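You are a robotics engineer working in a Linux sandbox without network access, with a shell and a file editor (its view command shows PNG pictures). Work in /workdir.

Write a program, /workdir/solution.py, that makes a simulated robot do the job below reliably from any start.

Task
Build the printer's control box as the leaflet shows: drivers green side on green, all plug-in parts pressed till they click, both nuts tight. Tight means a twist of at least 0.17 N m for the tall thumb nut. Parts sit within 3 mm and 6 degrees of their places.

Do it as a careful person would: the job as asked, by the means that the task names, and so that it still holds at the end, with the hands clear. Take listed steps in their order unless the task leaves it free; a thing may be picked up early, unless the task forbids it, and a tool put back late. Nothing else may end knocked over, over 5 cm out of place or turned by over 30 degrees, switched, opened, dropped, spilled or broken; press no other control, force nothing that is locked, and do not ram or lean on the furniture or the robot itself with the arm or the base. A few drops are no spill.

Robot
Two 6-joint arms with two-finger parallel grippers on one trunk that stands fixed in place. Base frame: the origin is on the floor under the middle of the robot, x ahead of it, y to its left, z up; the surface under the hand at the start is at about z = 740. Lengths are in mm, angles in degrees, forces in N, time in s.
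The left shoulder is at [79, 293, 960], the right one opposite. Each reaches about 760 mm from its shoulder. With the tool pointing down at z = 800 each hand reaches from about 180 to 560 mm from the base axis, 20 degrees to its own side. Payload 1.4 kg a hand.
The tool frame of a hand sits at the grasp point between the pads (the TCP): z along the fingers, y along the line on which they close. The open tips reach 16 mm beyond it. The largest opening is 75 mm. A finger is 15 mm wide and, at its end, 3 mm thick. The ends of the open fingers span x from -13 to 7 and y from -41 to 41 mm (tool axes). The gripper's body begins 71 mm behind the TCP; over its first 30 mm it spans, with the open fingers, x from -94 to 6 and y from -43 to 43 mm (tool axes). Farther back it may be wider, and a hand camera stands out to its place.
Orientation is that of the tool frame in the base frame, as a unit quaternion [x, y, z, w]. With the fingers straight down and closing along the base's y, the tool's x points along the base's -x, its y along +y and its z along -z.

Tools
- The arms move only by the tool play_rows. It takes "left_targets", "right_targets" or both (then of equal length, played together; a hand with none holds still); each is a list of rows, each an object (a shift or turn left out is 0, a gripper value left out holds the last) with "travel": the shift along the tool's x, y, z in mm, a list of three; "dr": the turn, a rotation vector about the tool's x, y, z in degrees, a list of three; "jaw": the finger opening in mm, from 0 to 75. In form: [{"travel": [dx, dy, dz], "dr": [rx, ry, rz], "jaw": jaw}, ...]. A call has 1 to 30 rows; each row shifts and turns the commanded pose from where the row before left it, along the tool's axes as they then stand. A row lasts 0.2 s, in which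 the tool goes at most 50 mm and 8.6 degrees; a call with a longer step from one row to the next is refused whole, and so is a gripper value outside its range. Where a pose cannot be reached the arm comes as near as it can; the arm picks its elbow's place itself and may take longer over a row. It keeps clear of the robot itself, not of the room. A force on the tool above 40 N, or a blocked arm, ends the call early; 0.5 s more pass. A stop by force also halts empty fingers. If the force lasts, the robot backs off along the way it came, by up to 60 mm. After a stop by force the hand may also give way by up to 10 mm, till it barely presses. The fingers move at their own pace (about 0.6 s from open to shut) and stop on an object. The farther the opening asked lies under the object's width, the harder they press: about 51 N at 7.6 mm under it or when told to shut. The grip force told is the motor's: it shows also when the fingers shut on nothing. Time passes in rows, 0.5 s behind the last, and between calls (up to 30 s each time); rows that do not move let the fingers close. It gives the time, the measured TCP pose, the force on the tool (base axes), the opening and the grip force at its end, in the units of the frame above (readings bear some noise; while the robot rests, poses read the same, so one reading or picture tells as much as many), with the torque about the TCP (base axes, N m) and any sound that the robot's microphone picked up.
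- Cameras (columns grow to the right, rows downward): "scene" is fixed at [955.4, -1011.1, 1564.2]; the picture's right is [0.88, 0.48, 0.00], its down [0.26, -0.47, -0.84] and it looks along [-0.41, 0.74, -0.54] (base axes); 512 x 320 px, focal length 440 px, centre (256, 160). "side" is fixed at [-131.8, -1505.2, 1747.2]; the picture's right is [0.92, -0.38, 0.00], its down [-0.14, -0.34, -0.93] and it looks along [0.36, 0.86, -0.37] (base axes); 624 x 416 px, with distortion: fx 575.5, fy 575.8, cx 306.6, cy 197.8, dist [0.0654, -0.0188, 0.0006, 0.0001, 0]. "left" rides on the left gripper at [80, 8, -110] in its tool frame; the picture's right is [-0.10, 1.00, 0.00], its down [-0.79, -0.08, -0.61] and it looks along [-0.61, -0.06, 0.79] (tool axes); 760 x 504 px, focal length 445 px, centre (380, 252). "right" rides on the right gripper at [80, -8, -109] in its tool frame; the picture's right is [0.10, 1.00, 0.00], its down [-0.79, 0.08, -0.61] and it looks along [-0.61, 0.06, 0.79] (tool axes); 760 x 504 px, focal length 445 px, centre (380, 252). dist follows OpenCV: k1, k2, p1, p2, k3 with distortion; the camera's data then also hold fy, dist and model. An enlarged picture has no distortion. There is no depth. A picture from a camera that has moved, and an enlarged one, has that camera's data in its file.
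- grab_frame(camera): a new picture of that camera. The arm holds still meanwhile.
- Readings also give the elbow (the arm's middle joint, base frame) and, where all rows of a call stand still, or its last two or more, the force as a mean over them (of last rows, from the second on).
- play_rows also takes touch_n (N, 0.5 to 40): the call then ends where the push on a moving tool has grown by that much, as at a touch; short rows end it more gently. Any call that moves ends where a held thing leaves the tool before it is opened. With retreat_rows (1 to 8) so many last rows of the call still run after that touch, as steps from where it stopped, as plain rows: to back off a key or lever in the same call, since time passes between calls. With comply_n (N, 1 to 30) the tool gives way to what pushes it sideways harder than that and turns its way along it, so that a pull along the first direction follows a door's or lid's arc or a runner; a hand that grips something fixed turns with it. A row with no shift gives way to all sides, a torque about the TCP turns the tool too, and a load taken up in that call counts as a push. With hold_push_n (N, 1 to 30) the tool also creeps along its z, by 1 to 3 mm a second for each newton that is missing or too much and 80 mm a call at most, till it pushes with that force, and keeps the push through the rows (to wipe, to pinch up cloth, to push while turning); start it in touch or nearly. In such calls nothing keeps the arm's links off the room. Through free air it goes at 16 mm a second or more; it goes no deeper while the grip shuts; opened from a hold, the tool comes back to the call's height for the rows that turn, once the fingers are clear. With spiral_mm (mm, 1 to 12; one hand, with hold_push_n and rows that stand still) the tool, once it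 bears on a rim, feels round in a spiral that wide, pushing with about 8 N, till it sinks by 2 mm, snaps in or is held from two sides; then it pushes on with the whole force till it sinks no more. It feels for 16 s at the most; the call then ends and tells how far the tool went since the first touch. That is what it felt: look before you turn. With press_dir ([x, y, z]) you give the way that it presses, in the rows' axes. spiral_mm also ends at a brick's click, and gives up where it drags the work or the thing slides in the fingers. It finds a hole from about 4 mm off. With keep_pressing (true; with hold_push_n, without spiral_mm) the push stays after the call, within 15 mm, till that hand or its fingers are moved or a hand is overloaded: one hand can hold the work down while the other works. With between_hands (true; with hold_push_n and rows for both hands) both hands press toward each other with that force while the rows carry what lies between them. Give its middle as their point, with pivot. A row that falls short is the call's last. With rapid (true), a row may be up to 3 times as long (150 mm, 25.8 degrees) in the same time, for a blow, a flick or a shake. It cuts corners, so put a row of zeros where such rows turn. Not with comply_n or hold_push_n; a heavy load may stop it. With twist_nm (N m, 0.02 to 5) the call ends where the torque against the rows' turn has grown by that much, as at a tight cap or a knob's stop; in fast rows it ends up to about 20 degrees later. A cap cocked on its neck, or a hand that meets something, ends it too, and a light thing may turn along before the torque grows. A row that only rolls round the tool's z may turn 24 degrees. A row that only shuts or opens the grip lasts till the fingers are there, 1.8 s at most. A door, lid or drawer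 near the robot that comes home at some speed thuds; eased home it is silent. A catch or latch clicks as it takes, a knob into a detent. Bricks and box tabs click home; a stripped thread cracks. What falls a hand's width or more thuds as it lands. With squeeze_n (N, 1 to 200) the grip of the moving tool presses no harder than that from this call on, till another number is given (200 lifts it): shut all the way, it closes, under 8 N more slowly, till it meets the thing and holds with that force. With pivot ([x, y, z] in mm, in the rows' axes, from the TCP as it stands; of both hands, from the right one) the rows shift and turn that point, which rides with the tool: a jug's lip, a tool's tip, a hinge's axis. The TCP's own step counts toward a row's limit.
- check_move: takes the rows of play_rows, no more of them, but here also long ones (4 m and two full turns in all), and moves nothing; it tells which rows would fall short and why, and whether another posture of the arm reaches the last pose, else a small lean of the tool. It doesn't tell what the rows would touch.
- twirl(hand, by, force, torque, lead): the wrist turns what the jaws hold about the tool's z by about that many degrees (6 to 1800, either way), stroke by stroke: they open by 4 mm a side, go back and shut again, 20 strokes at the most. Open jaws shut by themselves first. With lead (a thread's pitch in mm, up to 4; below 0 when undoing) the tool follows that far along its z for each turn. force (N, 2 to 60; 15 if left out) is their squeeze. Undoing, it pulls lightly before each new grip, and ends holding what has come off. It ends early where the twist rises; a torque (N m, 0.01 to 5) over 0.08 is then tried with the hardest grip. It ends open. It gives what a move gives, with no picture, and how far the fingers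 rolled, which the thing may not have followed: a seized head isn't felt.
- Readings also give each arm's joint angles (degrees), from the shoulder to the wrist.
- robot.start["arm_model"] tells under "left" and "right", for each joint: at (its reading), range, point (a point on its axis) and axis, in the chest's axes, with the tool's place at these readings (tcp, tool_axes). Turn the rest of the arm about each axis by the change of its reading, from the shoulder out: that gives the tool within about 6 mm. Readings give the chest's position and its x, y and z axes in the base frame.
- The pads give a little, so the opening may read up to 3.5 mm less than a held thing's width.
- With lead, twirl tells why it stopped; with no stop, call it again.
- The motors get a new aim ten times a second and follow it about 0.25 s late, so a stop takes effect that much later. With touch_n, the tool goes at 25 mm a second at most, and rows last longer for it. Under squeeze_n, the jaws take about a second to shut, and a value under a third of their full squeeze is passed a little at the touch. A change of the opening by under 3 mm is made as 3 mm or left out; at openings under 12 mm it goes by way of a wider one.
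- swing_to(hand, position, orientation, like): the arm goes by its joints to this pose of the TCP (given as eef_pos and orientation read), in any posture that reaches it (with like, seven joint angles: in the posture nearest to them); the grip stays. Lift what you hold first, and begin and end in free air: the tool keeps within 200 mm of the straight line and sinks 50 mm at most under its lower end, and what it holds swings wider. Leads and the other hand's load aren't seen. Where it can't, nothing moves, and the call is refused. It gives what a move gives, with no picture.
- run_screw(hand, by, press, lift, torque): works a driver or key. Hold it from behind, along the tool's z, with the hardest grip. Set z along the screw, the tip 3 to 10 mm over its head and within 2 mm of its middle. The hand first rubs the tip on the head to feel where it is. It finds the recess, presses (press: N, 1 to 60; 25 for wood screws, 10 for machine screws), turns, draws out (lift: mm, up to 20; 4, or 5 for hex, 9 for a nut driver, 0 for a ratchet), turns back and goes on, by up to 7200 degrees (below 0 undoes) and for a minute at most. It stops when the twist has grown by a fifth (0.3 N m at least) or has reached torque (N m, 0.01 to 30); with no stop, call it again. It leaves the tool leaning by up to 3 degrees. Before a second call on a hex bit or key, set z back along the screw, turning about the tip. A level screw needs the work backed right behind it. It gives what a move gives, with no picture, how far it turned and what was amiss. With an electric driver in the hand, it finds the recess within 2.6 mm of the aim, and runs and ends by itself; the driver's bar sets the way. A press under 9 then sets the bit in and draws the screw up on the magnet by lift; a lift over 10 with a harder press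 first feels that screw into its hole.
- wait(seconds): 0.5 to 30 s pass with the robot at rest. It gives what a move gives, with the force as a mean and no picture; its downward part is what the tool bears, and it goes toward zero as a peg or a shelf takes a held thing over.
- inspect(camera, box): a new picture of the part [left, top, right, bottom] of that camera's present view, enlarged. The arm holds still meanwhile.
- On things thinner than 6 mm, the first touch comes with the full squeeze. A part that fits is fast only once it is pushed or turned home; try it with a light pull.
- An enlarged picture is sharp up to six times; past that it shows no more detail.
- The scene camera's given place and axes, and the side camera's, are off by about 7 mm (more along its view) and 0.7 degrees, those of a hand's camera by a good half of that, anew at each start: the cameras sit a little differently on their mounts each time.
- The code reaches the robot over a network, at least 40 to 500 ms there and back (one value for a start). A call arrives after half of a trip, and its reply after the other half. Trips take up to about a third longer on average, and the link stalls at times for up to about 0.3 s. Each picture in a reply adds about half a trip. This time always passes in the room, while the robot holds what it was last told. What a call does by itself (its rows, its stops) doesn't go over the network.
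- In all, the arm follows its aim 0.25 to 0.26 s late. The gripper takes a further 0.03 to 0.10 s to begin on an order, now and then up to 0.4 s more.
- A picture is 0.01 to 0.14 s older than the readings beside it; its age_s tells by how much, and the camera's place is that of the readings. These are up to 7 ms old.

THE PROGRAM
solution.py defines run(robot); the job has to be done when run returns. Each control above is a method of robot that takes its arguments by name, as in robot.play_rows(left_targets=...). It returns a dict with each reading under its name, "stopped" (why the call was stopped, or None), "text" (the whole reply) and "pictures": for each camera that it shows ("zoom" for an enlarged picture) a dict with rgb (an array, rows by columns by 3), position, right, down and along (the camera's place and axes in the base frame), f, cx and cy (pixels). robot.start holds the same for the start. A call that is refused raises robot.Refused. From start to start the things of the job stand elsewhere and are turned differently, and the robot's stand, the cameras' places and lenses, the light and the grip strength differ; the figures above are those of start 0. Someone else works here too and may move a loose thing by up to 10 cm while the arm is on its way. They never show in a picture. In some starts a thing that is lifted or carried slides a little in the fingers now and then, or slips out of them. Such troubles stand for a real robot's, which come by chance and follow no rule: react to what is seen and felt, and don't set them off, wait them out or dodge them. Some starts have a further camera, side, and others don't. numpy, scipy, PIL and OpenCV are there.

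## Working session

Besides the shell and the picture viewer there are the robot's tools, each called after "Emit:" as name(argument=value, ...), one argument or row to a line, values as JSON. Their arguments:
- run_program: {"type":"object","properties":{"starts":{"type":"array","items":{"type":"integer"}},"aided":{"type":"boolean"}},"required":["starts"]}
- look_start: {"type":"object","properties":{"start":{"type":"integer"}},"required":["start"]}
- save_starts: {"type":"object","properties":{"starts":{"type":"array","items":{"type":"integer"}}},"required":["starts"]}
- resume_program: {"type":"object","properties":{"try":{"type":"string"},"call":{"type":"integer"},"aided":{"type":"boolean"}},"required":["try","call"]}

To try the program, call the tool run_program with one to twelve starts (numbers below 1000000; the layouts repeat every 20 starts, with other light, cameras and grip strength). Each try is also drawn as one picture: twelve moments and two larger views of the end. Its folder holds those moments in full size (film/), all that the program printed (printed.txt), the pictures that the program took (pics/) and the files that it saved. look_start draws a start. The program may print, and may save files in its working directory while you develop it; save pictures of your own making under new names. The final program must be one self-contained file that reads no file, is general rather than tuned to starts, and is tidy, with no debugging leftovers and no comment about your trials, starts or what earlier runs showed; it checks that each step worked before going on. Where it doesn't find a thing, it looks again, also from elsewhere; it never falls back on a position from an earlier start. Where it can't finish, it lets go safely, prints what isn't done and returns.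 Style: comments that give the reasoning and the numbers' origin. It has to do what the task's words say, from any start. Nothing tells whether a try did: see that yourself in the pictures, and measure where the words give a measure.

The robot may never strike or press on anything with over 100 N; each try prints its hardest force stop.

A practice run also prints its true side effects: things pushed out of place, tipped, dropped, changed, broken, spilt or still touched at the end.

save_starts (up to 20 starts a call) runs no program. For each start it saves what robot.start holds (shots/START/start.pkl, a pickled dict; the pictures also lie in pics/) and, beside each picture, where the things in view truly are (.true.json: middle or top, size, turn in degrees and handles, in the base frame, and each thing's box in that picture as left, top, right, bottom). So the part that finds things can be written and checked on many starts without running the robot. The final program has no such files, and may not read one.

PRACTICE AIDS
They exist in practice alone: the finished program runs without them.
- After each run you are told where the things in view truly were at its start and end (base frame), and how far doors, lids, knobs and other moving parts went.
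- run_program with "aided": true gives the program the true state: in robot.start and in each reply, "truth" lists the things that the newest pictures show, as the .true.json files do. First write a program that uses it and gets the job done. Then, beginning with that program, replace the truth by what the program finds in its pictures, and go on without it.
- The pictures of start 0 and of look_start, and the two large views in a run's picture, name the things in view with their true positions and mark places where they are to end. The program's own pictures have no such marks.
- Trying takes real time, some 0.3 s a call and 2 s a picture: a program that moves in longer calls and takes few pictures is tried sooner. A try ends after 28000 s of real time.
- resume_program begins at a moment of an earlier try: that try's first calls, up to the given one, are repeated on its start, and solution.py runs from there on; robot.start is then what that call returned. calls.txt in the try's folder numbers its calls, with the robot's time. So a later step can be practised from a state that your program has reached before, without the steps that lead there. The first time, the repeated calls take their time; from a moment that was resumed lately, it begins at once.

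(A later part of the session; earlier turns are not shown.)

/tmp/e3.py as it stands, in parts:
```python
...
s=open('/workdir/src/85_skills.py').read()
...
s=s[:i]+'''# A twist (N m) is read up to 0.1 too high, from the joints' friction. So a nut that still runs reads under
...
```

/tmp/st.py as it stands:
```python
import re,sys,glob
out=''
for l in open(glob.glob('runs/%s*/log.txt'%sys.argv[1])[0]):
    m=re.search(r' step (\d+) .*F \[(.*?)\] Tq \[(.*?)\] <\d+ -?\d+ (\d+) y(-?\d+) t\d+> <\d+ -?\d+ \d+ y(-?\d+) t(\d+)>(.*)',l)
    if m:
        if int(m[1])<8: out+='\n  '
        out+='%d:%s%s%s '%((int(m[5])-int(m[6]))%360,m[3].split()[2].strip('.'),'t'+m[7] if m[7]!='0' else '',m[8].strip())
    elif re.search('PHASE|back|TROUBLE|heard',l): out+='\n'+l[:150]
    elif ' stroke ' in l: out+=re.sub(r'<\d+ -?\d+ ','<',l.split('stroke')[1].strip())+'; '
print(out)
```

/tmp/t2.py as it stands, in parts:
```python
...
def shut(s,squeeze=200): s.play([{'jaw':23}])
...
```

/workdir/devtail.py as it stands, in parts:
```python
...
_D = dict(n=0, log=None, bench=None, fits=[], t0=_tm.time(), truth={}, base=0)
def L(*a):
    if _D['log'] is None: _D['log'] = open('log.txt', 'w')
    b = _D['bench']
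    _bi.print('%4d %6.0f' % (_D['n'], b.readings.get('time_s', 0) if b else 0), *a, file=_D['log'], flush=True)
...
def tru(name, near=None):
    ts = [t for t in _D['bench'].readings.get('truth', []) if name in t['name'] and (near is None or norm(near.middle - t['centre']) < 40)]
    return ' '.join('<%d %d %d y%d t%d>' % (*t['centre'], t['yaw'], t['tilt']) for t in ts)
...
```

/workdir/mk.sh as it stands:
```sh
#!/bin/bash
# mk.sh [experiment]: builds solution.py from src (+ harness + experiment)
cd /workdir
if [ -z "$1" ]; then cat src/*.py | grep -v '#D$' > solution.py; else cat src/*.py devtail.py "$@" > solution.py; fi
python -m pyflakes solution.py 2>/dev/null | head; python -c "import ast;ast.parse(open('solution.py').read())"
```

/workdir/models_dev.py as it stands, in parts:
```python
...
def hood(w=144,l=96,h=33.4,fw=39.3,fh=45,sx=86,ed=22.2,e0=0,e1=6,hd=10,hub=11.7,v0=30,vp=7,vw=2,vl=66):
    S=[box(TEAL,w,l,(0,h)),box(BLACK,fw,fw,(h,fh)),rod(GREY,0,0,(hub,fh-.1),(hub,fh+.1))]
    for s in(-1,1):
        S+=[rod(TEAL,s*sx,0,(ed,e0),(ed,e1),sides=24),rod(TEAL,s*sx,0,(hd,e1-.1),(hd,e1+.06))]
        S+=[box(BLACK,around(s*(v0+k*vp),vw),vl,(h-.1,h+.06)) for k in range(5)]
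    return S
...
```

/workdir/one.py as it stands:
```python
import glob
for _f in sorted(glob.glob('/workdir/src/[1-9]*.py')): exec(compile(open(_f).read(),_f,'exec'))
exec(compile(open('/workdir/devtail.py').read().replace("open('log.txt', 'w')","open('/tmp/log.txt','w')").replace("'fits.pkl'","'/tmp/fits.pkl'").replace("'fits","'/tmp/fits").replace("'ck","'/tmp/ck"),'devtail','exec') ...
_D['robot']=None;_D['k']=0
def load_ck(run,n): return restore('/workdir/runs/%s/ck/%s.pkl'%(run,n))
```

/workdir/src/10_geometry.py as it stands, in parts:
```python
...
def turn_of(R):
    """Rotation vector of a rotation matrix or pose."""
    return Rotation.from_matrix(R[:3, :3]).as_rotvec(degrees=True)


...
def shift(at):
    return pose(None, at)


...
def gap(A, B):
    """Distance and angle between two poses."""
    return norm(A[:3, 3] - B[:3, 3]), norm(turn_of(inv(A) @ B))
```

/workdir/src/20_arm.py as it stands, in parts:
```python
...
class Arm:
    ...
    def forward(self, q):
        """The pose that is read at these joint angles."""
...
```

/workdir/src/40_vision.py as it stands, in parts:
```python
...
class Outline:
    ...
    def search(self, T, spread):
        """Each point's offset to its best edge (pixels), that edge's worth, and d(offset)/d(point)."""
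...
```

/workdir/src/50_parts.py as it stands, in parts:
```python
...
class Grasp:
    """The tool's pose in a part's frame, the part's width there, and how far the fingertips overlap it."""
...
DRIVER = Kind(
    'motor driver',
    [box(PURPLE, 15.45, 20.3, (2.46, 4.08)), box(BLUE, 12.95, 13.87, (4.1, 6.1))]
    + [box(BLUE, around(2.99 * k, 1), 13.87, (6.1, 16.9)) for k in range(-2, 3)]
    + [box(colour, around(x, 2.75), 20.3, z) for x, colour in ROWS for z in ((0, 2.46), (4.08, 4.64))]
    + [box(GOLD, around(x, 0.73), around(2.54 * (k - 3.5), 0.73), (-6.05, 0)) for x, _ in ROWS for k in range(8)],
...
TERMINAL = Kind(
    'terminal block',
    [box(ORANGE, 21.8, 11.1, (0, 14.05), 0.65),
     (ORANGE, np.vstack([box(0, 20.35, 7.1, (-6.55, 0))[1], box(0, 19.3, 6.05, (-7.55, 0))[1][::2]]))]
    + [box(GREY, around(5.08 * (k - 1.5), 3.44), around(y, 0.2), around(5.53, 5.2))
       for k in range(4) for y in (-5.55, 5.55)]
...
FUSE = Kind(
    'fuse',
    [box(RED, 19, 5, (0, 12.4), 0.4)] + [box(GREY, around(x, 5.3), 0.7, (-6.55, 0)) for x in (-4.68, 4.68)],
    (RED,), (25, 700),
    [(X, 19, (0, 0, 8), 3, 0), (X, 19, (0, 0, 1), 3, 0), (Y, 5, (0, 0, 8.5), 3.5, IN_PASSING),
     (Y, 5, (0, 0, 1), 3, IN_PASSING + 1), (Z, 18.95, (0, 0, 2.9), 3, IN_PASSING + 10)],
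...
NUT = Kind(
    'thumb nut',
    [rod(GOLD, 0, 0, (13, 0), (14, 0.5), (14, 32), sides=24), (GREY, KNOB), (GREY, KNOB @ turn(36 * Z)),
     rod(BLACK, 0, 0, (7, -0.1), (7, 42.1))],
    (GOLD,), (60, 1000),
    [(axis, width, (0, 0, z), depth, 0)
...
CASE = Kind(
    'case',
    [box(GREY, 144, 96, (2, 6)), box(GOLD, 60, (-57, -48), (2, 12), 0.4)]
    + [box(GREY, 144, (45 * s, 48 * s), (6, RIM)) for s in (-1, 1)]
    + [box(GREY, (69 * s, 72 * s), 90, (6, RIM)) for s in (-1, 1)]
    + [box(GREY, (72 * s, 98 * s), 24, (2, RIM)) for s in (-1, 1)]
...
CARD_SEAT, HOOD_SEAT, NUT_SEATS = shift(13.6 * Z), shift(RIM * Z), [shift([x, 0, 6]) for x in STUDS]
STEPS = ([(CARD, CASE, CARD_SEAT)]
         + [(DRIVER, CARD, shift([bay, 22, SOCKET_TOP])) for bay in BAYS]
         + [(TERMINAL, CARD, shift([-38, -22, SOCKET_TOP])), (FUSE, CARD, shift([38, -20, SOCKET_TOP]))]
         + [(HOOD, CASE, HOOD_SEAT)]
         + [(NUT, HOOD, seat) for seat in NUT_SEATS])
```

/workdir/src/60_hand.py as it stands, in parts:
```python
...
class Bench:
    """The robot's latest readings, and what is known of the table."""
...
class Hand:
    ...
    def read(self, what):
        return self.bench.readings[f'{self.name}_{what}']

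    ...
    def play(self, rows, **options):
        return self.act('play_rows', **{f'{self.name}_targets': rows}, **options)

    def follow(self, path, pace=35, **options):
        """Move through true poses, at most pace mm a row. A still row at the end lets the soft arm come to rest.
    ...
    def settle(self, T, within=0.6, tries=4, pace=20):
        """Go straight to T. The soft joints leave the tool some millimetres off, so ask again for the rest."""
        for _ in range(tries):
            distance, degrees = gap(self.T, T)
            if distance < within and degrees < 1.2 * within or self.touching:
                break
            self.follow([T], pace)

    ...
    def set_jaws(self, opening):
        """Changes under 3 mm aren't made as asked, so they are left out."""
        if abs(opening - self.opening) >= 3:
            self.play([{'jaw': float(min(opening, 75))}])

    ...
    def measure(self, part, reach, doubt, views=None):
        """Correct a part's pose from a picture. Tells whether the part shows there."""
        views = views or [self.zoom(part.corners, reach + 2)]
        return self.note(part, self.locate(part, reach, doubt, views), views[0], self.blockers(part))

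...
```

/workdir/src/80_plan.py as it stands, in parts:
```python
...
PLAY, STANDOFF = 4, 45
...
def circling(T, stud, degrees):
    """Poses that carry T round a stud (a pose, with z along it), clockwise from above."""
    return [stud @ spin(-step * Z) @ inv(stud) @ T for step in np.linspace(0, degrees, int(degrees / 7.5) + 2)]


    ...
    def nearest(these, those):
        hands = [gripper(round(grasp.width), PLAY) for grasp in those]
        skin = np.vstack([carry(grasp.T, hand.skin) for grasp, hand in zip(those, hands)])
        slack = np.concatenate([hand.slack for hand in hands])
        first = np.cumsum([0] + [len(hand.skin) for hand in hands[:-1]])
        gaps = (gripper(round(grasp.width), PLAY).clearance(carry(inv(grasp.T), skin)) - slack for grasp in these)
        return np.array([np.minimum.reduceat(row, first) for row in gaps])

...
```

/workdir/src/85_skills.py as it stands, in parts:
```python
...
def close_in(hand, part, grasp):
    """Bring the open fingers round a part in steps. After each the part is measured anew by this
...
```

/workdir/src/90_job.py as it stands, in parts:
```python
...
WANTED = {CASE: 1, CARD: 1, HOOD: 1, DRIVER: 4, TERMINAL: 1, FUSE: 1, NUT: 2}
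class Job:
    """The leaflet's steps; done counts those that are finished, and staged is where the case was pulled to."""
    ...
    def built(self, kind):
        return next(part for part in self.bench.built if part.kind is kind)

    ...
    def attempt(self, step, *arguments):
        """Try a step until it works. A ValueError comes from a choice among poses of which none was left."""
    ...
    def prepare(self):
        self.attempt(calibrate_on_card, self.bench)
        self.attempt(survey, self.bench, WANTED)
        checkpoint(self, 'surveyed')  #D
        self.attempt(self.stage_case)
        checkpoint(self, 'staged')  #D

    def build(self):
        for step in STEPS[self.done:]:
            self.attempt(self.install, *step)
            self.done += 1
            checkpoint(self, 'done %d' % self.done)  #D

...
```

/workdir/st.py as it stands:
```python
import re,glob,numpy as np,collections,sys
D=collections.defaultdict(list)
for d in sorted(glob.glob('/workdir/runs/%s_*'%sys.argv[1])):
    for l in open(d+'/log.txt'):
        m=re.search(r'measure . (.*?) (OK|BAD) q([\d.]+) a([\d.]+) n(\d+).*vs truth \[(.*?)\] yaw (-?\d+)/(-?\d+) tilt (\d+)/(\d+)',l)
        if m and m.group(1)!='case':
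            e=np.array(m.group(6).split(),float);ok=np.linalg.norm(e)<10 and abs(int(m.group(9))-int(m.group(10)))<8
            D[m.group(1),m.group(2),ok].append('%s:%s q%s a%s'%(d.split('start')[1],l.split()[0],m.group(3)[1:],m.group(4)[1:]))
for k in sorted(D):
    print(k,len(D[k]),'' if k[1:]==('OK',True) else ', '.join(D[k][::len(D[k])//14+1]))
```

```bash
cd /workdir && cat > ex/r5.py <<'E'
STEPS[8:] = [(NUT, CASE, HOOD_SEAT @ seat) for seat in NUT_SEATS]
_ho = holding_option
def holding_option(hand, hood, seat, sweep, shunned):
    low = 34 - 6 + hood[2, 3] - _D['bench'].built[0].T[2, 3]
    return _ho(hand, hood @ shift(-low * Z), shift(low * Z) @ seat, sweep, shunned)
class Cut(BaseException): pass
_call1 = Bench.call
def _call2(self, control, **a):
    if _tm.time() - _D['t0'] > 2700: raise Cut
    return _call1(self, control, **a)
Bench.call = _call2
def screw_down(hand, nut, hood, seat, grasp, stroke):
    opening, hard = 40, 0
    close_in(hand, hood, Grasp(grasp, opening - 2 * PLAY, 6))
    from_stud = shift(-(hood.T @ seat)[:3, 3]) @ hood.T @ grasp
    def steps(way, limit):
        n = 0
        for T in way:
            hand.follow([T]); hand.play([{}] * 3); n += 1
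            F, Q = np.array(hand.read('contact_force')), np.array(hand.read('ft_torque'))
            L('step', '%.0f' % gap(start, hand.T)[1], 'w', hand.opening, 'F', F, 'Tq', Q * 100, tru('nut', nut), tru('case'), hand.bench.heard[-30:])
            if Q[2] > limit: break
        return n, Q[2]
    down = False
    for turned in range(stroke, 14 * 360, stroke):
        hand.shut(200 if down else 14)
        start = hand.T; stud = hood.T @ seat
        way = circling(start, stud, stroke)
        if not down:
            down = hand.follow(way[1:], twist_nm=0.1)
            L('stroke', '%.0f' % gap(start, hand.T)[1], tru('nut', nut), tru('case'))
            down |= 2030 < turned <= 2030 + stroke
        else:
            n, q = steps(way[1:], 0.33 if not hard else 9)
            if q > 0.33 and not hard:
                L('back'); steps(way[:n][::-1][:5], 9)
            hard += q > 0.17 or hard > 0
            down = q > 0.1 or hard > 0
        hand.set_jaws(opening)
        if hard >= 4: raise Cut
        back = circling(shift((hood.T @ seat)[:3, 3]) @ from_stud, hood.T @ seat, gap(start, hand.T)[1])[::-1]
        hand.follow([shift(14 * Z) @ T for T in [hand.T] + back])
        hand.measure(hood, 8, (4, 2))
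        hand.settle(shift((hood.T @ seat)[:3, 3]) @ from_stud, 1.5, tries=3)
def print(*a): pass
def run(robot):
    _D['robot'] = robot
    job = Job(robot); job.done = 8; Job.TRIES = 6
    for k in (DRIVER, TERMINAL, FUSE): del WANTED[k]
    try:
        job.prepare(); job.attempt(job.install, *STEPS[8])
    except (Cut, Trouble): pass
E
./mk.sh ex/r5.py; grep -h "checkpoint.*staged" runs/038_*/log.txt; ls -d runs/038_*; cat /tmp/t2.py | head -30
```

```text
  97    253 == checkpoint 97 staged
  97    231 == checkpoint 97 staged
 128    330 == checkpoint 128 staged
  88    211 == checkpoint 88 staged
  85    196 == checkpoint 85 staged
 121    352 == checkpoint 121 staged
 102    274 == checkpoint 102 staged
 105    258 == checkpoint 105 staged
  96    220 == checkpoint 96 staged
  99    224 == checkpoint 99 staged
 290    747 == checkpoint 290 staged
 130    335 == checkpoint 130 staged
runs/038_start500
runs/038_start502
runs/038_start504
runs/038_start508
runs/038_start509
runs/038_start511
runs/038_start512
runs/038_start513
runs/038_start514
runs/038_start516
runs/038_start518
runs/038_start519
import sys; sys.path.insert(0,'/workdir')
exec(open('/workdir/one.py').read())
import time, traceback
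from fake import Fake
def prep(n):
    j=load_ck('028_start200',n); b=j.bench; b.lookouts=[]
    for p in b.parts: p.vouched=False; p.surprises=0
    f=Fake(globals(),0); f.r.update({k:v for k,v in b.readings.items()}); f.r.update(text='',stopped=None); b.robot=f
    return j,b
def tr(name,fn):
    t=time.time()
    try: r=fn(); print(name,'->',r,'%.1fs'%(time.time()-t))
    except Trouble as e: print(name,'Trouble',e,'%.1fs'%(time.time()-t))
    except Exception: print(name,'CRASH'); traceback.print_exc()
j,b=prep(214); h=b.hands[0]
card=j.built(CARD); card.lost=True
h.travel(h.viewpoints(card.middle,330)[0])
tr('identify built card',lambda:identify(h,CARD,card.middle))
tr('find_again',lambda:j.find_again(card))
j,b=prep(214); h=b.hands[1]
d=j.known(DRIVER)[0]
h.travel(h.viewpoints(d.middle,250)[0])
tr('first_look',lambda:first_look(h,d,8))
tr('pick_best terminal',lambda:j.pick_best(TERMINAL,j.built(CARD),STEPS[5][2]))
j,b=prep(589); h=[h for h in b.hands if h.load][0]
poses=meeting_poses(h)
i=np.argmin(pass_costs(FUSE,[h.hold],FUSE.grasps)[0])
tr('meeting',lambda:meeting(h,poses,inv(h.hold.T)@FUSE.grasps[i].T))
tr('check_load',lambda:check_load(h))
j,b=prep(622); h=[h for h in b.hands if h.load][0]; b.heard=''
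```

Emit:
run_program(
  starts=[509,508,514],
  aided=true,
)

```text
start 509: the program ran to its end; ended at 776 s after 446 calls; force stops 0; side effects: none; picture: runs/041_start509/film.png
truly, at the start (base frame, mm): controller case middle [510.0, 50.0, 754.0], turned -90.0 degrees; controller card middle [507.0, -164.0, 758.0], turned 70.0 degrees; fan hood middle [356.0, 392.0, 768.0], turned 25.0 degrees; motor driver middle [385.0, -301.0, 757.0], turned 100.0 degrees; motor driver middle [424.0, -315.0, 758.0], turned -91.0 degrees; motor driver middle [485.0, -344.0, 758.0], turned 102.0 degrees; motor driver middle [341.0, -362.0, 757.0], turned -53.0 degrees; flat fuse middle [324.0, -72.0, 746.0], turned -130.0 degrees; terminal block middle [338.0, -292.0, 751.0], turned -105.0 degrees; tall thumb nut middle [320.0, 235.0, 754.0], turned -162.0 degrees; tall thumb nut middle [471.0, 260.0, 756.0], turned 81.0 degrees; circuit parts board middle [410.0, -230.0, 747.0], turned -90.0 degrees; fan hood board middle [418.0, 350.0, 743.0], turned -86.0 degrees; control box leaflet middle [733.0, 155.0, 873.0], turned -86.0 degrees
truly, at the end (base frame, mm): controller case middle [384.0, 58.0, 754.0], turned -99.0 degrees; controller card middle [507.0, -164.0, 758.0], turned 70.0 degrees; fan hood middle [355.0, 392.0, 768.0], turned 25.0 degrees; motor driver middle [385.0, -301.0, 757.0], turned 100.0 degrees; motor driver middle [424.0, -315.0, 758.0], turned -91.0 degrees; motor driver middle [485.0, -344.0, 758.0], turned 102.0 degrees; motor driver middle [341.0, -362.0, 757.0], turned -53.0 degrees; flat fuse middle [324.0, -72.0, 746.0], turned -130.0 degrees; terminal block middle [338.0, -292.0, 751.0], turned -105.0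 degrees; tall thumb nut middle [401.0, 143.0, 781.0], turned 140.0 degrees; tall thumb nut middle [469.0, 260.0, 756.0], turned 78.0 degrees; fan hood board middle [417.0, 350.0, 743.0], turned -86.0 degrees; circuit parts board middle [410.0, -230.0, 747.0], turned -90.0 degrees; orange t-shirt middle [611.0, -522.0, 776.0], its own corners (two of the hem, then the upper outer ends) [[615.0, -601.0, 745.0], [607.0, -529.0, 745.0], [709.0, -473.0, 745.0], [534.0, -577.0, 745.0]], the middle of its top edge [633.0, -438.0, 749.0], 21% lying open; laundry bin middle [620.0, -525.0, 782.0], turned 0.0 degrees

start 508: the program ran to its end; ended at 806 s after 432 calls; force stops 0; side effects: none; picture: runs/041_start508/film.png
truly, at the start (base frame, mm): controller case middle [465.0, 158.0, 754.0], turned 36.0 degrees; controller card middle [498.0, -27.0, 760.0], turned -172.0 degrees; fan hood middle [410.0, 529.0, 768.0], turned 123.0 degrees; motor driver middle [284.0, -242.0, 748.0], turned -168.0 degrees; motor driver middle [522.0, -190.0, 750.0], turned -3.0 degrees; motor driver middle [511.0, -255.0, 752.0], turned 27.0 degrees; motor driver middle [459.0, -216.0, 758.0], turned -168.0 degrees; flat fuse middle [340.0, 2.0, 749.0], turned -103.0 degrees; terminal block middle [387.0, -139.0, 751.0], turned -52.0 degrees; tall thumb nut middle [392.0, 300.0, 756.0], turned 139.0 degrees; tall thumb nut middle [363.0, 361.0, 752.0], turned -123.0 degrees; orange t-shirt middle [611.0, -422.0, 776.0], its own corners (two of the hem, then the upper outer ends) [[616.0, -501.0, 745.0], [607.0, -429.0, 745.0], [709.0, -372.0, 745.0], [534.0, -477.0, 745.0]], the middle of its top edge [634.0, -338.0, 749.0], 21% lying open; circuit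 parts board middle [410.0, -130.0, 747.0], turned -90.0 degrees; laundry bin middle [620.0, -425.0, 782.0], turned 0.0 degrees; fan hood board middle [466.0, 430.0, 743.0], turned -92.0 degrees
truly, at the end (base frame, mm): controller case middle [397.0, 143.0, 754.0], turned 22.0 degrees; controller card middle [498.0, -27.0, 760.0], turned -172.0 degrees; fan hood middle [410.0, 529.0, 768.0], turned 123.0 degrees; motor driver middle [284.0, -242.0, 748.0], turned -168.0 degrees; motor driver middle [522.0, -190.0, 750.0], turned -3.0 degrees; motor driver middle [511.0, -255.0, 752.0], turned 27.0 degrees; motor driver middle [459.0, -216.0, 758.0], turned -168.0 degrees; flat fuse middle [340.0, 2.0, 749.0], turned -103.0 degrees; terminal block middle [387.0, -139.0, 751.0], turned -52.0 degrees; tall thumb nut middle [392.0, 300.0, 756.0], turned 139.0 degrees; tall thumb nut middle [315.0, 115.0, 781.0], turned 44.0 degrees; fan hood board middle [466.0, 431.0, 743.0], turned -92.0 degrees; orange t-shirt middle [611.0, -422.0, 776.0], its own corners (two of the hem, then the upper outer ends) [[616.0, -501.0, 745.0], [607.0, -429.0, 745.0], [709.0, -372.0, 745.0], [534.0, -477.0, 745.0]], the middle of its top edge [634.0, -338.0, 749.0], 21% lying open; circuit parts board middle [410.0, -130.0, 747.0], turned -90.0 degrees; laundry bin middle [620.0, -425.0, 782.0], turned 0.0 degrees

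start 514: the program ran to its end; ended at 753 s after 426 calls; force stops 0; side effects: none; picture: runs/041_start514/film.png
truly, at the start (base frame, mm): controller case middle [465.0, 36.0, 754.0], turned -26.0 degrees; controller card middle [460.0, -157.0, 758.0], turned 158.0 degrees; fan hood middle [301.0, 407.0, 768.0], turned 62.0 degrees; motor driver middle [242.0, -284.0, 750.0], turned -167.0 degrees; motor driver middle [268.0, -344.0, 757.0], turned -147.0 degrees; motor driver middle [332.0, -327.0, 757.0], turned 104.0 degrees; motor driver middle [422.0, -244.0, 756.0], turned 101.0 degrees; flat fuse middle [299.0, -96.0, 749.0], turned 114.0 degrees; terminal block middle [316.0, -293.0, 751.0], turned 114.0 degrees; tall thumb nut middle [424.0, 274.0, 756.0], turned -133.0 degrees; tall thumb nut middle [320.0, 231.0, 756.0], turned -143.0 degrees; circuit parts board middle [360.0, -230.0, 747.0], turned -90.0 degrees; fan hood board middle [392.0, 321.0, 743.0], turned -82.0 degrees; control box leaflet middle [701.0, 133.0, 873.0], turned -92.0 degrees
truly, at the end (base frame, mm): controller case middle [388.0, 47.0, 754.0], turned -80.0 degrees; controller card middle [460.0, -157.0, 758.0], turned 158.0 degrees; fan hood middle [301.0, 408.0, 768.0], turned 62.0 degrees; motor driver middle [242.0, -284.0, 750.0], turned -167.0 degrees; motor driver middle [268.0, -344.0, 757.0], turned -147.0 degrees; motor driver middle [332.0, -327.0, 757.0], turned 104.0 degrees; motor driver middle [422.0, -244.0, 756.0], turned 101.0 degrees; flat fuse middle [299.0, -96.0, 749.0], turned 114.0 degrees; terminal block middle [316.0, -293.0, 751.0], turned 114.0 degrees; tall thumb nut middle [425.0, 273.0, 756.0], turned -75.0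 degrees; tall thumb nut middle [376.0, 132.0, 781.0], turned -91.0 degrees; fan hood board middle [392.0, 322.0, 743.0], turned -82.0 degrees; circuit parts board middle [360.0, -230.0, 747.0], turned -90.0 degrees; orange t-shirt middle [561.0, -522.0, 776.0], its own corners (two of the hem, then the upper outer ends) [[565.0, -601.0, 745.0], [557.0, -529.0, 745.0], [659.0, -473.0, 745.0], [484.0, -577.0, 745.0]], the middle of its top edge [583.0, -438.0, 749.0], 21% lying open; laundry bin middle [570.0, -525.0, 782.0], turned 0.0 degrees
```

```bash
cd /workdir; for s in 509 508 514; do python3 /tmp/st.py 041_start$s | sed 's/ t0>/>/g'; grep -B12 'inserted thumb' runs/041_start$s/log.txt | grep measure | tail -2 | sed 's/moved.*yaw/yaw/'; done
```

```text
  94    196 TROUBLE the thumb nut slipped in the left hand
139 <786 y-49> <754 y-94>; 139 <786 y170> <754 y-94>; 139 <786 y32> <754 y-94>; 140 <785 y-108> <754 y-94>; 140 <785 y111> <754 y-94>; 139 <784 y-27> <754 y-94>; 139 <784 y-167> <754 y-94>; 139 <784 y52> <754 y-94>; 139 <783 y-87> <754 y-94>; 139 <783 y133> <754 y-94>; 139 <783 y-8> <754 y-94>; 139 <782 y-147> <754 y-94>; 140 <782 y72> <754 y-94>; 139 <781 y-68> <754 y-94>; 131 <781 y164> <754 y-94>; 
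  252:12 245:20 238:46 
 301    596 back
239:-11 249:-19 
  257:-11 
  252:11 245:23 239:53 239:30 239:37 239:67 239:51 239:38 239:33 239:69 239:54 239:38 239:37 239:67 239:54 239:41 239:38 239:66 239:58 
  239:30 238:64 238:59 238:38 238:34 238:64 238:59 238:31 238:31 238:62 239:56 239:40 239:34 239:64 239:54 239:38 239:32 239:57 238:62 
  238:28 238:59 239:64 239:36 239:28 239:63 239:61 239:41 239:30 239:56 239:63 239:43 239:30 239:57 239:66 239:48 239:33 239:54 239:67 
 161    293 measure l thumb nut OK q0.47 a0.89 n158 yaw 151/150 tilt 1/1 
 162    293 measure l case OK q0.48 a0.99 n658 yaw -89/-89 tilt 1/1 
139 <787 y-138> <755 y29>; 139 <786 y82> <755 y29>; 139 <786 y-56> <755 y28>; 139 <786 y165> <755 y29>; 139 <785 y26> <755 y29>; 139 <785 y-112> <755 y29>; 139 <785 y108> <755 y29>; 140 <784 y-32> <755 y29>; 139 <783 y-169> <754 y28>; 140 <784 y51> <755 y29 t1>; 139 <783 y-87> <755 y28>; 139 <782 y134> <755 y28>; 139 <782 y-5> <754 y28>; 139 <782 y-143> <755 y28>; 139 <781 y78> <755 y28>; 
  44:4 35:13 28:22 22:31 22:32 22:29 22:61 
 284    602 back
22:-1 30:-21 38:-15 46:-8 53:-3 
  47:2 39:10 32:12 25:22 21:29 21:35 21:50 22:55 22:31 22:28 22:51t1 21:56 22:41 21:31 22:50 22:57 22:40 22:27 21:49 
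  22:34 22:27 22:55 22:52 22:47 22:35 21:47 21:59 22:52 22:28 22:46 22:62 22:45 22:36 22:37 22:65 21:43 21:25 22:36 
  21:41 21:18 21:47 22:61 21:42 21:26 21:41 21:58 21:41 21:35 21:38 21:63 21:50 21:35 21:35 21:60 21:51 21:33 21:26 
 137    275 measure r thumb nut OK q0.45 a0.93 n162 yaw 127/59 tilt 0/0 
 138    275 measure r case OK q0.58 a0.98 n961 yaw 37/37 tilt 0/0 
139 <786 y79> <754 y-73>; 139 <786 y-60> <754 y-73>; 140 <786 y162> <754 y-73>; 139 <785 y23> <754 y-73>; 140 <785 y-115> <754 y-74>; 139 <784 y105> <754 y-74>; 139 <784 y-34> <754 y-74>; 139 <784 y-171> <754 y-74>; 139 <783 y48> <754 y-74>; 139 <783 y-91> <754 y-74>; 139 <783 y131> <754 y-74>; 139 <782 y-9> <754 y-74>; 139 <782 y-146> <755 y-74>; 139 <781 y74> <754 y-74>; 139 <781 y-64> <755 y-74>; 
  4:11 358:19 352:23 349:32 349:58 
 278    565 back
349:-4 358:-18 6:-11 
  13:-3 
  21:0 
  14:6 7:12 359:18 353:18 349:50 349:44 349:28 349:32 349:53 349:42 349:35 349:34 349:57 349:46 349:35 349:32 349:50 349:48 349:35 
  349:45 349:44 349:28 349:24 349:55 349:46 349:37 349:34 349:53 349:49 349:35 349:28 349:48 349:52 349:38 349:25 349:49 349:52 349:37 
  348:39 349:50 349:38 349:26 349:47 349:47 349:42 349:24 348:49 348:52 348:45 348:28 349:48 349:59 349:43 349:32 349:52 349:56 349:40 
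 141    271 measure r thumb nut OK q0.48 a0.92 n178 yaw -100/-82 tilt 0/0 
 142    271 measure r case OK q0.44 a0.92 n591 yaw -70/-70 tilt 1/0 
```

```bash
cd /workdir && cat > ex/r6.py <<'E'
class Cut(BaseException): pass
_call1 = Bench.call
def _call2(self, control, **a):
    if _tm.time() - _D['t0'] > 2700: raise Cut
    return _call1(self, control, **a)
Bench.call = _call2
def fast(hand, path):
    poses = [hand.reading] + [hand.arm.forward(hand.arm.nearest(T)) for T in path]
    steps = [inv(a) @ b for a, b in zip(poses, poses[1:])]
    return hand.play([{'travel': s[:3, 3].tolist(), 'dr': turn_of(s).tolist()} for s in steps] + [{}], rapid=True)['stopped']
def screw_down(hand, nut, hood, seat, grasp, stroke):
    opening = 40
    close_in(hand, hood, Grasp(grasp, opening - 2 * PLAY, 6))
    from_stud = shift(-(hood.T @ seat)[:3, 3]) @ hood.T @ grasp
    down = getattr(nut, 'down', False)
    todo = list('NNN' if down else 'NNNNRRDD')
    for turned in range(stroke, 14 * 360, stroke):
        hand.shut(200 if down else 14)
        start = hand.T; stud = hood.T @ seat
        if not down:
            down = hand.follow(circling(start, stud, stroke)[1:], twist_nm=0.1) and turned > 1900 or turned > 2300
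            L('stroke', '%.0f' % gap(start, hand.T)[1], tru('nut', nut), tru('case'))
        else:
            what, nut.down, note, w = todo.pop(0), True, '', hand.opening
            way = circling(start, stud, min(stroke, 74))
            try:
                if what == 'R': note = fast(hand, [way[3], way[6], way[8], way[-1]])
                else: hand.follow(way[1:])
            except Trouble as e: note = str(e)
            L('hard', what, '%.0f' % gap(start, hand.T)[1], 'w', w, hand.opening, hand.read('grasp_force'), 'F', np.array(hand.read('contact_force')), 'Tq', np.array(hand.read('ft_torque')) * 100, tru('nut', nut), tru('case'), hand.bench.heard[-30:], note or '')
        hand.set_jaws(opening)
        if not todo: return
        back = circling(shift((hood.T @ seat)[:3, 3]) @ from_stud, hood.T @ seat, gap(start, hand.T)[1])[::-1]
        hand.follow([shift(14 * Z) @ T for T in [hand.T] + back])
        hand.measure(hood, 8, (4, 2))
        hand.settle(shift((hood.T @ seat)[:3, 3] - 3 * Z * (down and todo[0] == 'D')) @ from_stud, 1.5, tries=3)
def print(*a): pass
def run(robot):
    _D['robot'] = robot
    job = Job(robot); job.done = 7; Job.TRIES = 6
    for k in (DRIVER, TERMINAL, FUSE): del WANTED[k]
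    try:
        job.prepare(); job.build(); job.done = 9; L('PHASE'); job.attempt(job.install, *STEPS[8])
    except (Cut, Trouble): pass
E
./mk.sh ex/r6.py; cat > /tmp/h.py <<'E'
import glob,re,sys
for f in sorted(glob.glob('runs/%s*/log.txt'%sys.argv[1])):
    print(f.split('/')[1],end=''); tot=None; saved=[]
    for l in open(f):
        m=re.search(r'measure . thumb nut .* yaw -?\d+/(-?\d+)',l)
        if m and tot is None: ny=int(m[1])
        m=re.search(r'measure . hood .* yaw -?\d+/(-?\d+)',l)
        if m and tot is None: hy=int(m[1])
        if 'inserted thumb' in l: y0=ny-hy; print('\n  ',end='')
        if 'PHASE' in l: tot,last=saved.pop(0); print('\n  again ',end='')
        m=re.search(r' (stroke|hard|wind) (\S+) (.*?)<\d+ -?\d+ (\d+) y(-?\d+) t\d+> <\d+ -?\d+ \d+ y(-?\d+) t(\d+)>(.*)',l)
        if m:
            y=int(m[5])-int(m[6])
            if tot is None: tot=(y0-y-110)%180+110
            else: tot+=(last-y+40)%360-40
            last=y
            q=re.search(r'Tq \[(.*?)\]',m[3]); q=q[1].split()[2].strip('.') if q else m[2]
            if tot>2100: print('%s%d:%s%s%s'%(m[2][0] if m[1]=='hard' else m[1][0],tot-2160,q,'t'+m[7] if m[7]!='0' else '',m[8].strip()[-60:]),end=' ')
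        elif ' done ' in l and tot is not None: saved.append((tot,last)); tot=None
        elif 'TROUBLE' in l and tot is not None: print('{%s}'%l[20:70].strip(),end=' ')
    print()
E
```

```text
(no output)
```

Emit:
run_program(
  starts=[509,508,514,502,516],
  aided=true,
)

```text
start 509: the program ran to its end; ended at 904 s after 493 calls; force stops 0; side effects: control nut0 is still touched; picture: runs/042_start509/film.png
truly, at the start (base frame, mm): controller case middle [510.0, 50.0, 754.0], turned -90.0 degrees; controller card middle [507.0, -164.0, 758.0], turned 70.0 degrees; fan hood middle [356.0, 392.0, 768.0], turned 25.0 degrees; motor driver middle [385.0, -301.0, 757.0], turned 100.0 degrees; motor driver middle [424.0, -315.0, 758.0], turned -91.0 degrees; motor driver middle [485.0, -344.0, 758.0], turned 102.0 degrees; motor driver middle [341.0, -362.0, 757.0], turned -53.0 degrees; flat fuse middle [324.0, -72.0, 746.0], turned -130.0 degrees; terminal block middle [338.0, -292.0, 751.0], turned -105.0 degrees; tall thumb nut middle [320.0, 235.0, 754.0], turned -162.0 degrees; tall thumb nut middle [471.0, 260.0, 756.0], turned 81.0 degrees; circuit parts board middle [410.0, -230.0, 747.0], turned -90.0 degrees; fan hood board middle [418.0, 350.0, 743.0], turned -86.0 degrees; control box leaflet middle [733.0, 155.0, 873.0], turned -86.0 degrees
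truly, at the end (base frame, mm): controller case middle [429.0, -72.0, 763.0], turned 99.0 degrees; controller card middle [516.0, -166.0, 758.0], turned 70.0 degrees; fan hood middle [425.0, -72.0, 785.0], turned -81.0 degrees; motor driver middle [385.0, -301.0, 757.0], turned 100.0 degrees; motor driver middle [424.0, -315.0, 758.0], turned -91.0 degrees; motor driver middle [485.0, -345.0, 758.0], turned 101.0 degrees; motor driver middle [341.0, -362.0, 757.0], turned -53.0 degrees; flat fuse middle [324.0, -72.0, 746.0], turned -129.0 degrees; terminal block middle [338.0, -292.0, 751.0], turned -105.0 degrees; tall thumb nut middle [430.0, 122.0, 806.0], turned 110.0 degrees; tall thumb nut middle [411.0, 14.0, 780.0], turned -135.0 degrees; fan hood board middle [409.0, 350.0, 743.0], turned -86.0 degrees; control box leaflet middle [733.0, 155.0, 873.0], turned -86.0 degrees; circuit parts board middle [410.0, -230.0, 747.0], turned -90.0 degrees; orange t-shirt middle [611.0, -522.0, 776.0], its own corners (two of the hem, then the upper outer ends) [[615.0, -601.0, 745.0], [607.0, -529.0, 745.0], [709.0, -473.0, 745.0], [534.0, -577.0, 745.0]], the middle of its top edge [633.0, -438.0, 749.0], 21% lying open; laundry bin middle [620.0, -525.0, 782.0], turned 0.0 degrees

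start 508: the program ran to its end; ended at 1322 s after 660 calls; force stops 0; side effects: control hood is still touched; picture: runs/042_start508/film.png
truly, at the start (base frame, mm): controller case middle [465.0, 158.0, 754.0], turned 36.0 degrees; controller card middle [498.0, -27.0, 760.0], turned -172.0 degrees; fan hood middle [410.0, 529.0, 768.0], turned 123.0 degrees; motor driver middle [284.0, -242.0, 748.0], turned -168.0 degrees; motor driver middle [522.0, -190.0, 750.0], turned -3.0 degrees; motor driver middle [511.0, -255.0, 752.0], turned 27.0 degrees; motor driver middle [459.0, -216.0, 758.0], turned -168.0 degrees; flat fuse middle [340.0, 2.0, 749.0], turned -103.0 degrees; terminal block middle [387.0, -139.0, 751.0], turned -52.0 degrees; tall thumb nut middle [392.0, 300.0, 756.0], turned 139.0 degrees; tall thumb nut middle [363.0, 361.0, 752.0], turned -123.0 degrees; orange t-shirt middle [611.0, -422.0, 776.0], its own corners (two of the hem, then the upper outer ends) [[616.0, -501.0, 745.0], [607.0, -429.0, 745.0], [709.0, -372.0, 745.0], [534.0, -477.0, 745.0]], the middle of its top edge [634.0, -338.0, 749.0], 21% lying open; circuit parts board middle [410.0, -130.0, 747.0], turned -90.0 degrees; laundry bin middle [620.0, -425.0, 782.0], turned 0.0 degrees; fan hood board middle [466.0, 430.0, 743.0], turned -92.0 degrees
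truly, at the end (base frame, mm): controller case middle [401.0, 174.0, 754.0], turned 23.0 degrees; controller card middle [498.0, -27.0, 760.0], turned -172.0 degrees; fan hood middle [399.0, 178.0, 776.0], turned 23.0 degrees; motor driver middle [284.0, -242.0, 748.0], turned -168.0 degrees; motor driver middle [522.0, -190.0, 750.0], turned -3.0 degrees; motor driver middle [511.0, -255.0, 752.0], turned 27.0 degrees; motor driver middle [459.0, -216.0, 758.0], turned -168.0 degrees; flat fuse middle [340.0, 2.0, 749.0], turned -103.0 degrees; terminal block middle [387.0, -139.0, 751.0], turned -52.0 degrees; tall thumb nut middle [479.0, 212.0, 781.0], turned 157.0 degrees; tall thumb nut middle [321.0, 144.0, 781.0], turned 7.0 degrees; fan hood board middle [466.0, 430.0, 743.0], turned -92.0 degrees; control box leaflet middle [712.0, 86.0, 873.0], turned -89.0 degrees; circuit parts board middle [410.0, -130.0, 747.0], turned -90.0 degrees

start 514: the program ran to its end; ended at 1282 s after 658 calls; force stops 0; side effects: none; picture: runs/042_start514/film.png
truly, at the start (base frame, mm): controller case middle [465.0, 36.0, 754.0], turned -26.0 degrees; controller card middle [460.0, -157.0, 758.0], turned 158.0 degrees; fan hood middle [301.0, 407.0, 768.0], turned 62.0 degrees; motor driver middle [242.0, -284.0, 750.0], turned -167.0 degrees; motor driver middle [268.0, -344.0, 757.0], turned -147.0 degrees; motor driver middle [332.0, -327.0, 757.0], turned 104.0 degrees; motor driver middle [422.0, -244.0, 756.0], turned 101.0 degrees; flat fuse middle [299.0, -96.0, 749.0], turned 114.0 degrees; terminal block middle [316.0, -293.0, 751.0], turned 114.0 degrees; tall thumb nut middle [424.0, 274.0, 756.0], turned -133.0 degrees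; tall thumb nut middle [320.0, 231.0, 756.0], turned -143.0 degrees; circuit parts board middle [360.0, -230.0, 747.0], turned -90.0 degrees; fan hood board middle [392.0, 321.0, 743.0], turned -82.0 degrees; control box leaflet middle [701.0, 133.0, 873.0], turned -92.0 degrees
truly, at the end (base frame, mm): controller case middle [424.0, 16.0, 754.0], turned -117.0 degrees; controller card middle [460.0, -158.0, 758.0], turned 158.0 degrees; fan hood middle [429.0, 15.0, 776.0], turned 63.0 degrees; motor driver middle [242.0, -284.0, 750.0], turned -167.0 degrees; motor driver middle [268.0, -345.0, 757.0], turned -147.0 degrees; motor driver middle [332.0, -328.0, 757.0], turned 104.0 degrees; motor driver middle [422.0, -245.0, 756.0], turned 101.0 degrees; flat fuse middle [299.0, -97.0, 749.0], turned 114.0 degrees; terminal block middle [315.0, -294.0, 751.0], turned 114.0 degrees; tall thumb nut middle [467.0, 90.0, 781.0], turned 107.0 degrees; tall thumb nut middle [389.0, -63.0, 781.0], turned 118.0 degrees; fan hood board middle [392.0, 324.0, 743.0], turned -82.0 degrees; circuit parts board middle [360.0, -231.0, 747.0], turned -90.0 degrees; orange t-shirt middle [561.0, -522.0, 776.0], its own corners (two of the hem, then the upper outer ends) [[565.0, -601.0, 745.0], [557.0, -529.0, 745.0], [659.0, -473.0, 745.0], [484.0, -577.0, 745.0]], the middle of its top edge [583.0, -438.0, 749.0], 21% lying open; laundry bin middle [570.0, -525.0, 782.0], turned 0.0 degrees

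start 502: the program ran to its end; ended at 1315 s after 706 calls; force stops 0; side effects: control nut0 is still touched; picture: runs/042_start502/film.png
truly, at the start (base frame, mm): controller case middle [454.0, 158.0, 754.0], turned -168.0 degrees; controller card middle [464.0, -9.0, 762.0], turned 37.0 degrees; fan hood middle [429.0, 502.0, 768.0], turned 84.0 degrees; motor driver middle [475.0, -168.0, 758.0], turned 50.0 degrees; motor driver middle [396.0, -258.0, 755.0], turned 159.0 degrees; motor driver middle [385.0, -230.0, 757.0], turned -13.0 degrees; motor driver middle [408.0, -214.0, 756.0], turned -179.0 degrees; flat fuse middle [347.0, -121.0, 749.0], turned -12.0 degrees; terminal block middle [350.0, -163.0, 757.0], turned -87.0 degrees; tall thumb nut middle [271.0, 316.0, 753.0], turned -165.0 degrees; tall thumb nut middle [370.0, 321.0, 756.0], turned -39.0 degrees; circuit parts board middle [408.0, -130.0, 747.0], turned -87.0 degrees; fan hood board middle [362.0, 412.0, 743.0], turned -87.0 degrees
truly, at the end (base frame, mm): controller case middle [358.0, 164.0, 755.0], turned -146.0 degrees; controller card middle [464.0, -9.0, 762.0], turned 37.0 degrees; fan hood middle [360.0, 160.0, 777.0], turned 34.0 degrees; motor driver middle [475.0, -168.0, 758.0], turned 50.0 degrees; motor driver middle [396.0, -258.0, 755.0], turned 159.0 degrees; motor driver middle [385.0, -230.0, 757.0], turned -13.0 degrees; motor driver middle [408.0, -214.0, 756.0], turned -179.0 degrees; flat fuse middle [347.0, -121.0, 749.0], turned -12.0 degrees; terminal block middle [350.0, -163.0, 757.0], turned -87.0 degrees; tall thumb nut middle [432.0, 209.0, 781.0], turned -54.0 degrees; tall thumb nut middle [289.0, 112.0, 781.0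], turned -36.0 degrees; fan hood board middle [363.0, 412.0, 743.0], turned -87.0 degrees; circuit parts board middle [408.0, -130.0, 747.0], turned -87.0 degrees; control box leaflet middle [746.0, 58.0, 873.0], turned -75.0 degrees; orange t-shirt middle [611.0, -422.0, 776.0], its own corners (two of the hem, then the upper outer ends) [[616.0, -501.0, 745.0], [607.0, -429.0, 745.0], [709.0, -372.0, 745.0], [534.0, -477.0, 745.0]], the middle of its top edge [634.0, -338.0, 749.0], 21% lying open; laundry bin middle [620.0, -425.0, 782.0], turned 0.0 degrees

start 516: the program ran to its end; ended at 1317 s after 705 calls; force stops 0; side effects: none; picture: runs/042_start516/film.png
truly, at the start (base frame, mm): controller case middle [485.0, -2.0, 754.0], turned -76.0 degrees; controller card middle [475.0, -203.0, 757.0], turned 109.0 degrees; fan hood middle [269.0, 358.0, 768.0], turned 142.0 degrees; motor driver middle [302.0, -397.0, 757.0], turned -78.0 degrees; motor driver middle [253.0, -297.0, 753.0], turned -14.0 degrees; motor driver middle [300.0, -293.0, 757.0], turned 85.0 degrees; motor driver middle [353.0, -395.0, 757.0], turned -174.0 degrees; flat fuse middle [312.0, -188.0, 749.0], turned -117.0 degrees; terminal block middle [253.0, -380.0, 748.0], turned -162.0 degrees; tall thumb nut middle [424.0, 200.0, 756.0], turned 144.0 degrees; tall thumb nut middle [368.0, 158.0, 753.0], turned -51.0 degrees; fan hood board middle [357.0, 310.0, 743.0], turned -90.0 degrees; circuit parts board middle [360.0, -280.0, 747.0], turned -90.0 degrees
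truly, at the end (base frame, mm): controller case middle [425.0, -6.0, 754.0], turned -97.0 degrees; controller card middle [475.0, -203.0, 757.0], turned 109.0 degrees; fan hood middle [429.0, -8.0, 776.0], turned 83.0 degrees; motor driver middle [302.0, -397.0, 757.0], turned -78.0 degrees; motor driver middle [253.0, -297.0, 753.0], turned -14.0 degrees; motor driver middle [300.0, -293.0, 757.0], turned 85.0 degrees; motor driver middle [353.0, -395.0, 757.0], turned -174.0 degrees; flat fuse middle [312.0, -188.0, 749.0], turned -117.0 degrees; terminal block middle [253.0, -380.0, 748.0], turned -162.0 degrees; tall thumb nut middle [440.0, 79.0, 781.0], turned 112.0 degrees; tall thumb nut middle [419.0, -92.0, 781.0], turned 89.0 degrees; fan hood board middle [360.0, 311.0, 743.0], turned -90.0 degrees; circuit parts board middle [360.0, -280.0, 747.0], turned -90.0 degrees; orange t-shirt middle [561.0, -572.0, 776.0], its own corners (two of the hem, then the upper outer ends) [[566.0, -651.0, 745.0], [557.0, -579.0, 745.0], [659.0, -522.0, 745.0], [484.0, -627.0, 745.0]], the middle of its top edge [584.0, -488.0, 749.0], 21% lying open; laundry bin middle [570.0, -575.0, 782.0], turned 0.0 degrees
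```

```bash
cd /workdir; python3 /tmp/h.py 042
```

```text
042_start502
  s-17:139 s-15:9 N28:55 N30:53 N31:40 N32:26 R55:34 R107:53 D110:57 D111:45 
  s-23:139 s-3:20 N55:42 N104:50 N107:56 N108:58 R111:53 R114:40 D115:32 D117:27 
  again N110:53 N111:58 N110:59 
042_start508
  s-23:139 s-8:11 N27:24 N28:27 N29:37 N31:45 R32:45 R32:18 D34:44 D36:53 
  s-19:139 s1:30 N68:42 N104:21 N109:32 N111:36 R116:51 R117:45 D119:56 D120:59 
042_start509
  s-16:139 s-14:7 N31:64 N92:55 N114:63 N117:55 R123:33 R125:42 D127:52 D129:63 
042_start514
  s-19:139 s-10:10 N24:33 N24:-1 N27:41 N28:44 R28:1 R28:3 D96:35 D153:45 
  s-31:139t1 s-6:26t1 N34:37t1 N35:41t1 N37:48t1 N51:20t2 R94:48t2 R94:55t2 D95:54t2 D95:3t3ng left the tool; the commanded pose is now the measured one 
  again N147:44 N147:33 N148:29 
042_start516
  s-16:139 s-9:6 N29:31 N30:39 N31:24 N32:35 R33:22 R33:27 D34:31 D35:37 
  s-27:139 s-8:29t1 N37:23t1 N39:32t1 N40:44 N41:4t1ng left the tool; the commanded pose is now the measured one R41:49t1 R43:58t1 D44:54 D44:34t1 
  again N104:37 N142:38 N174:32 
```

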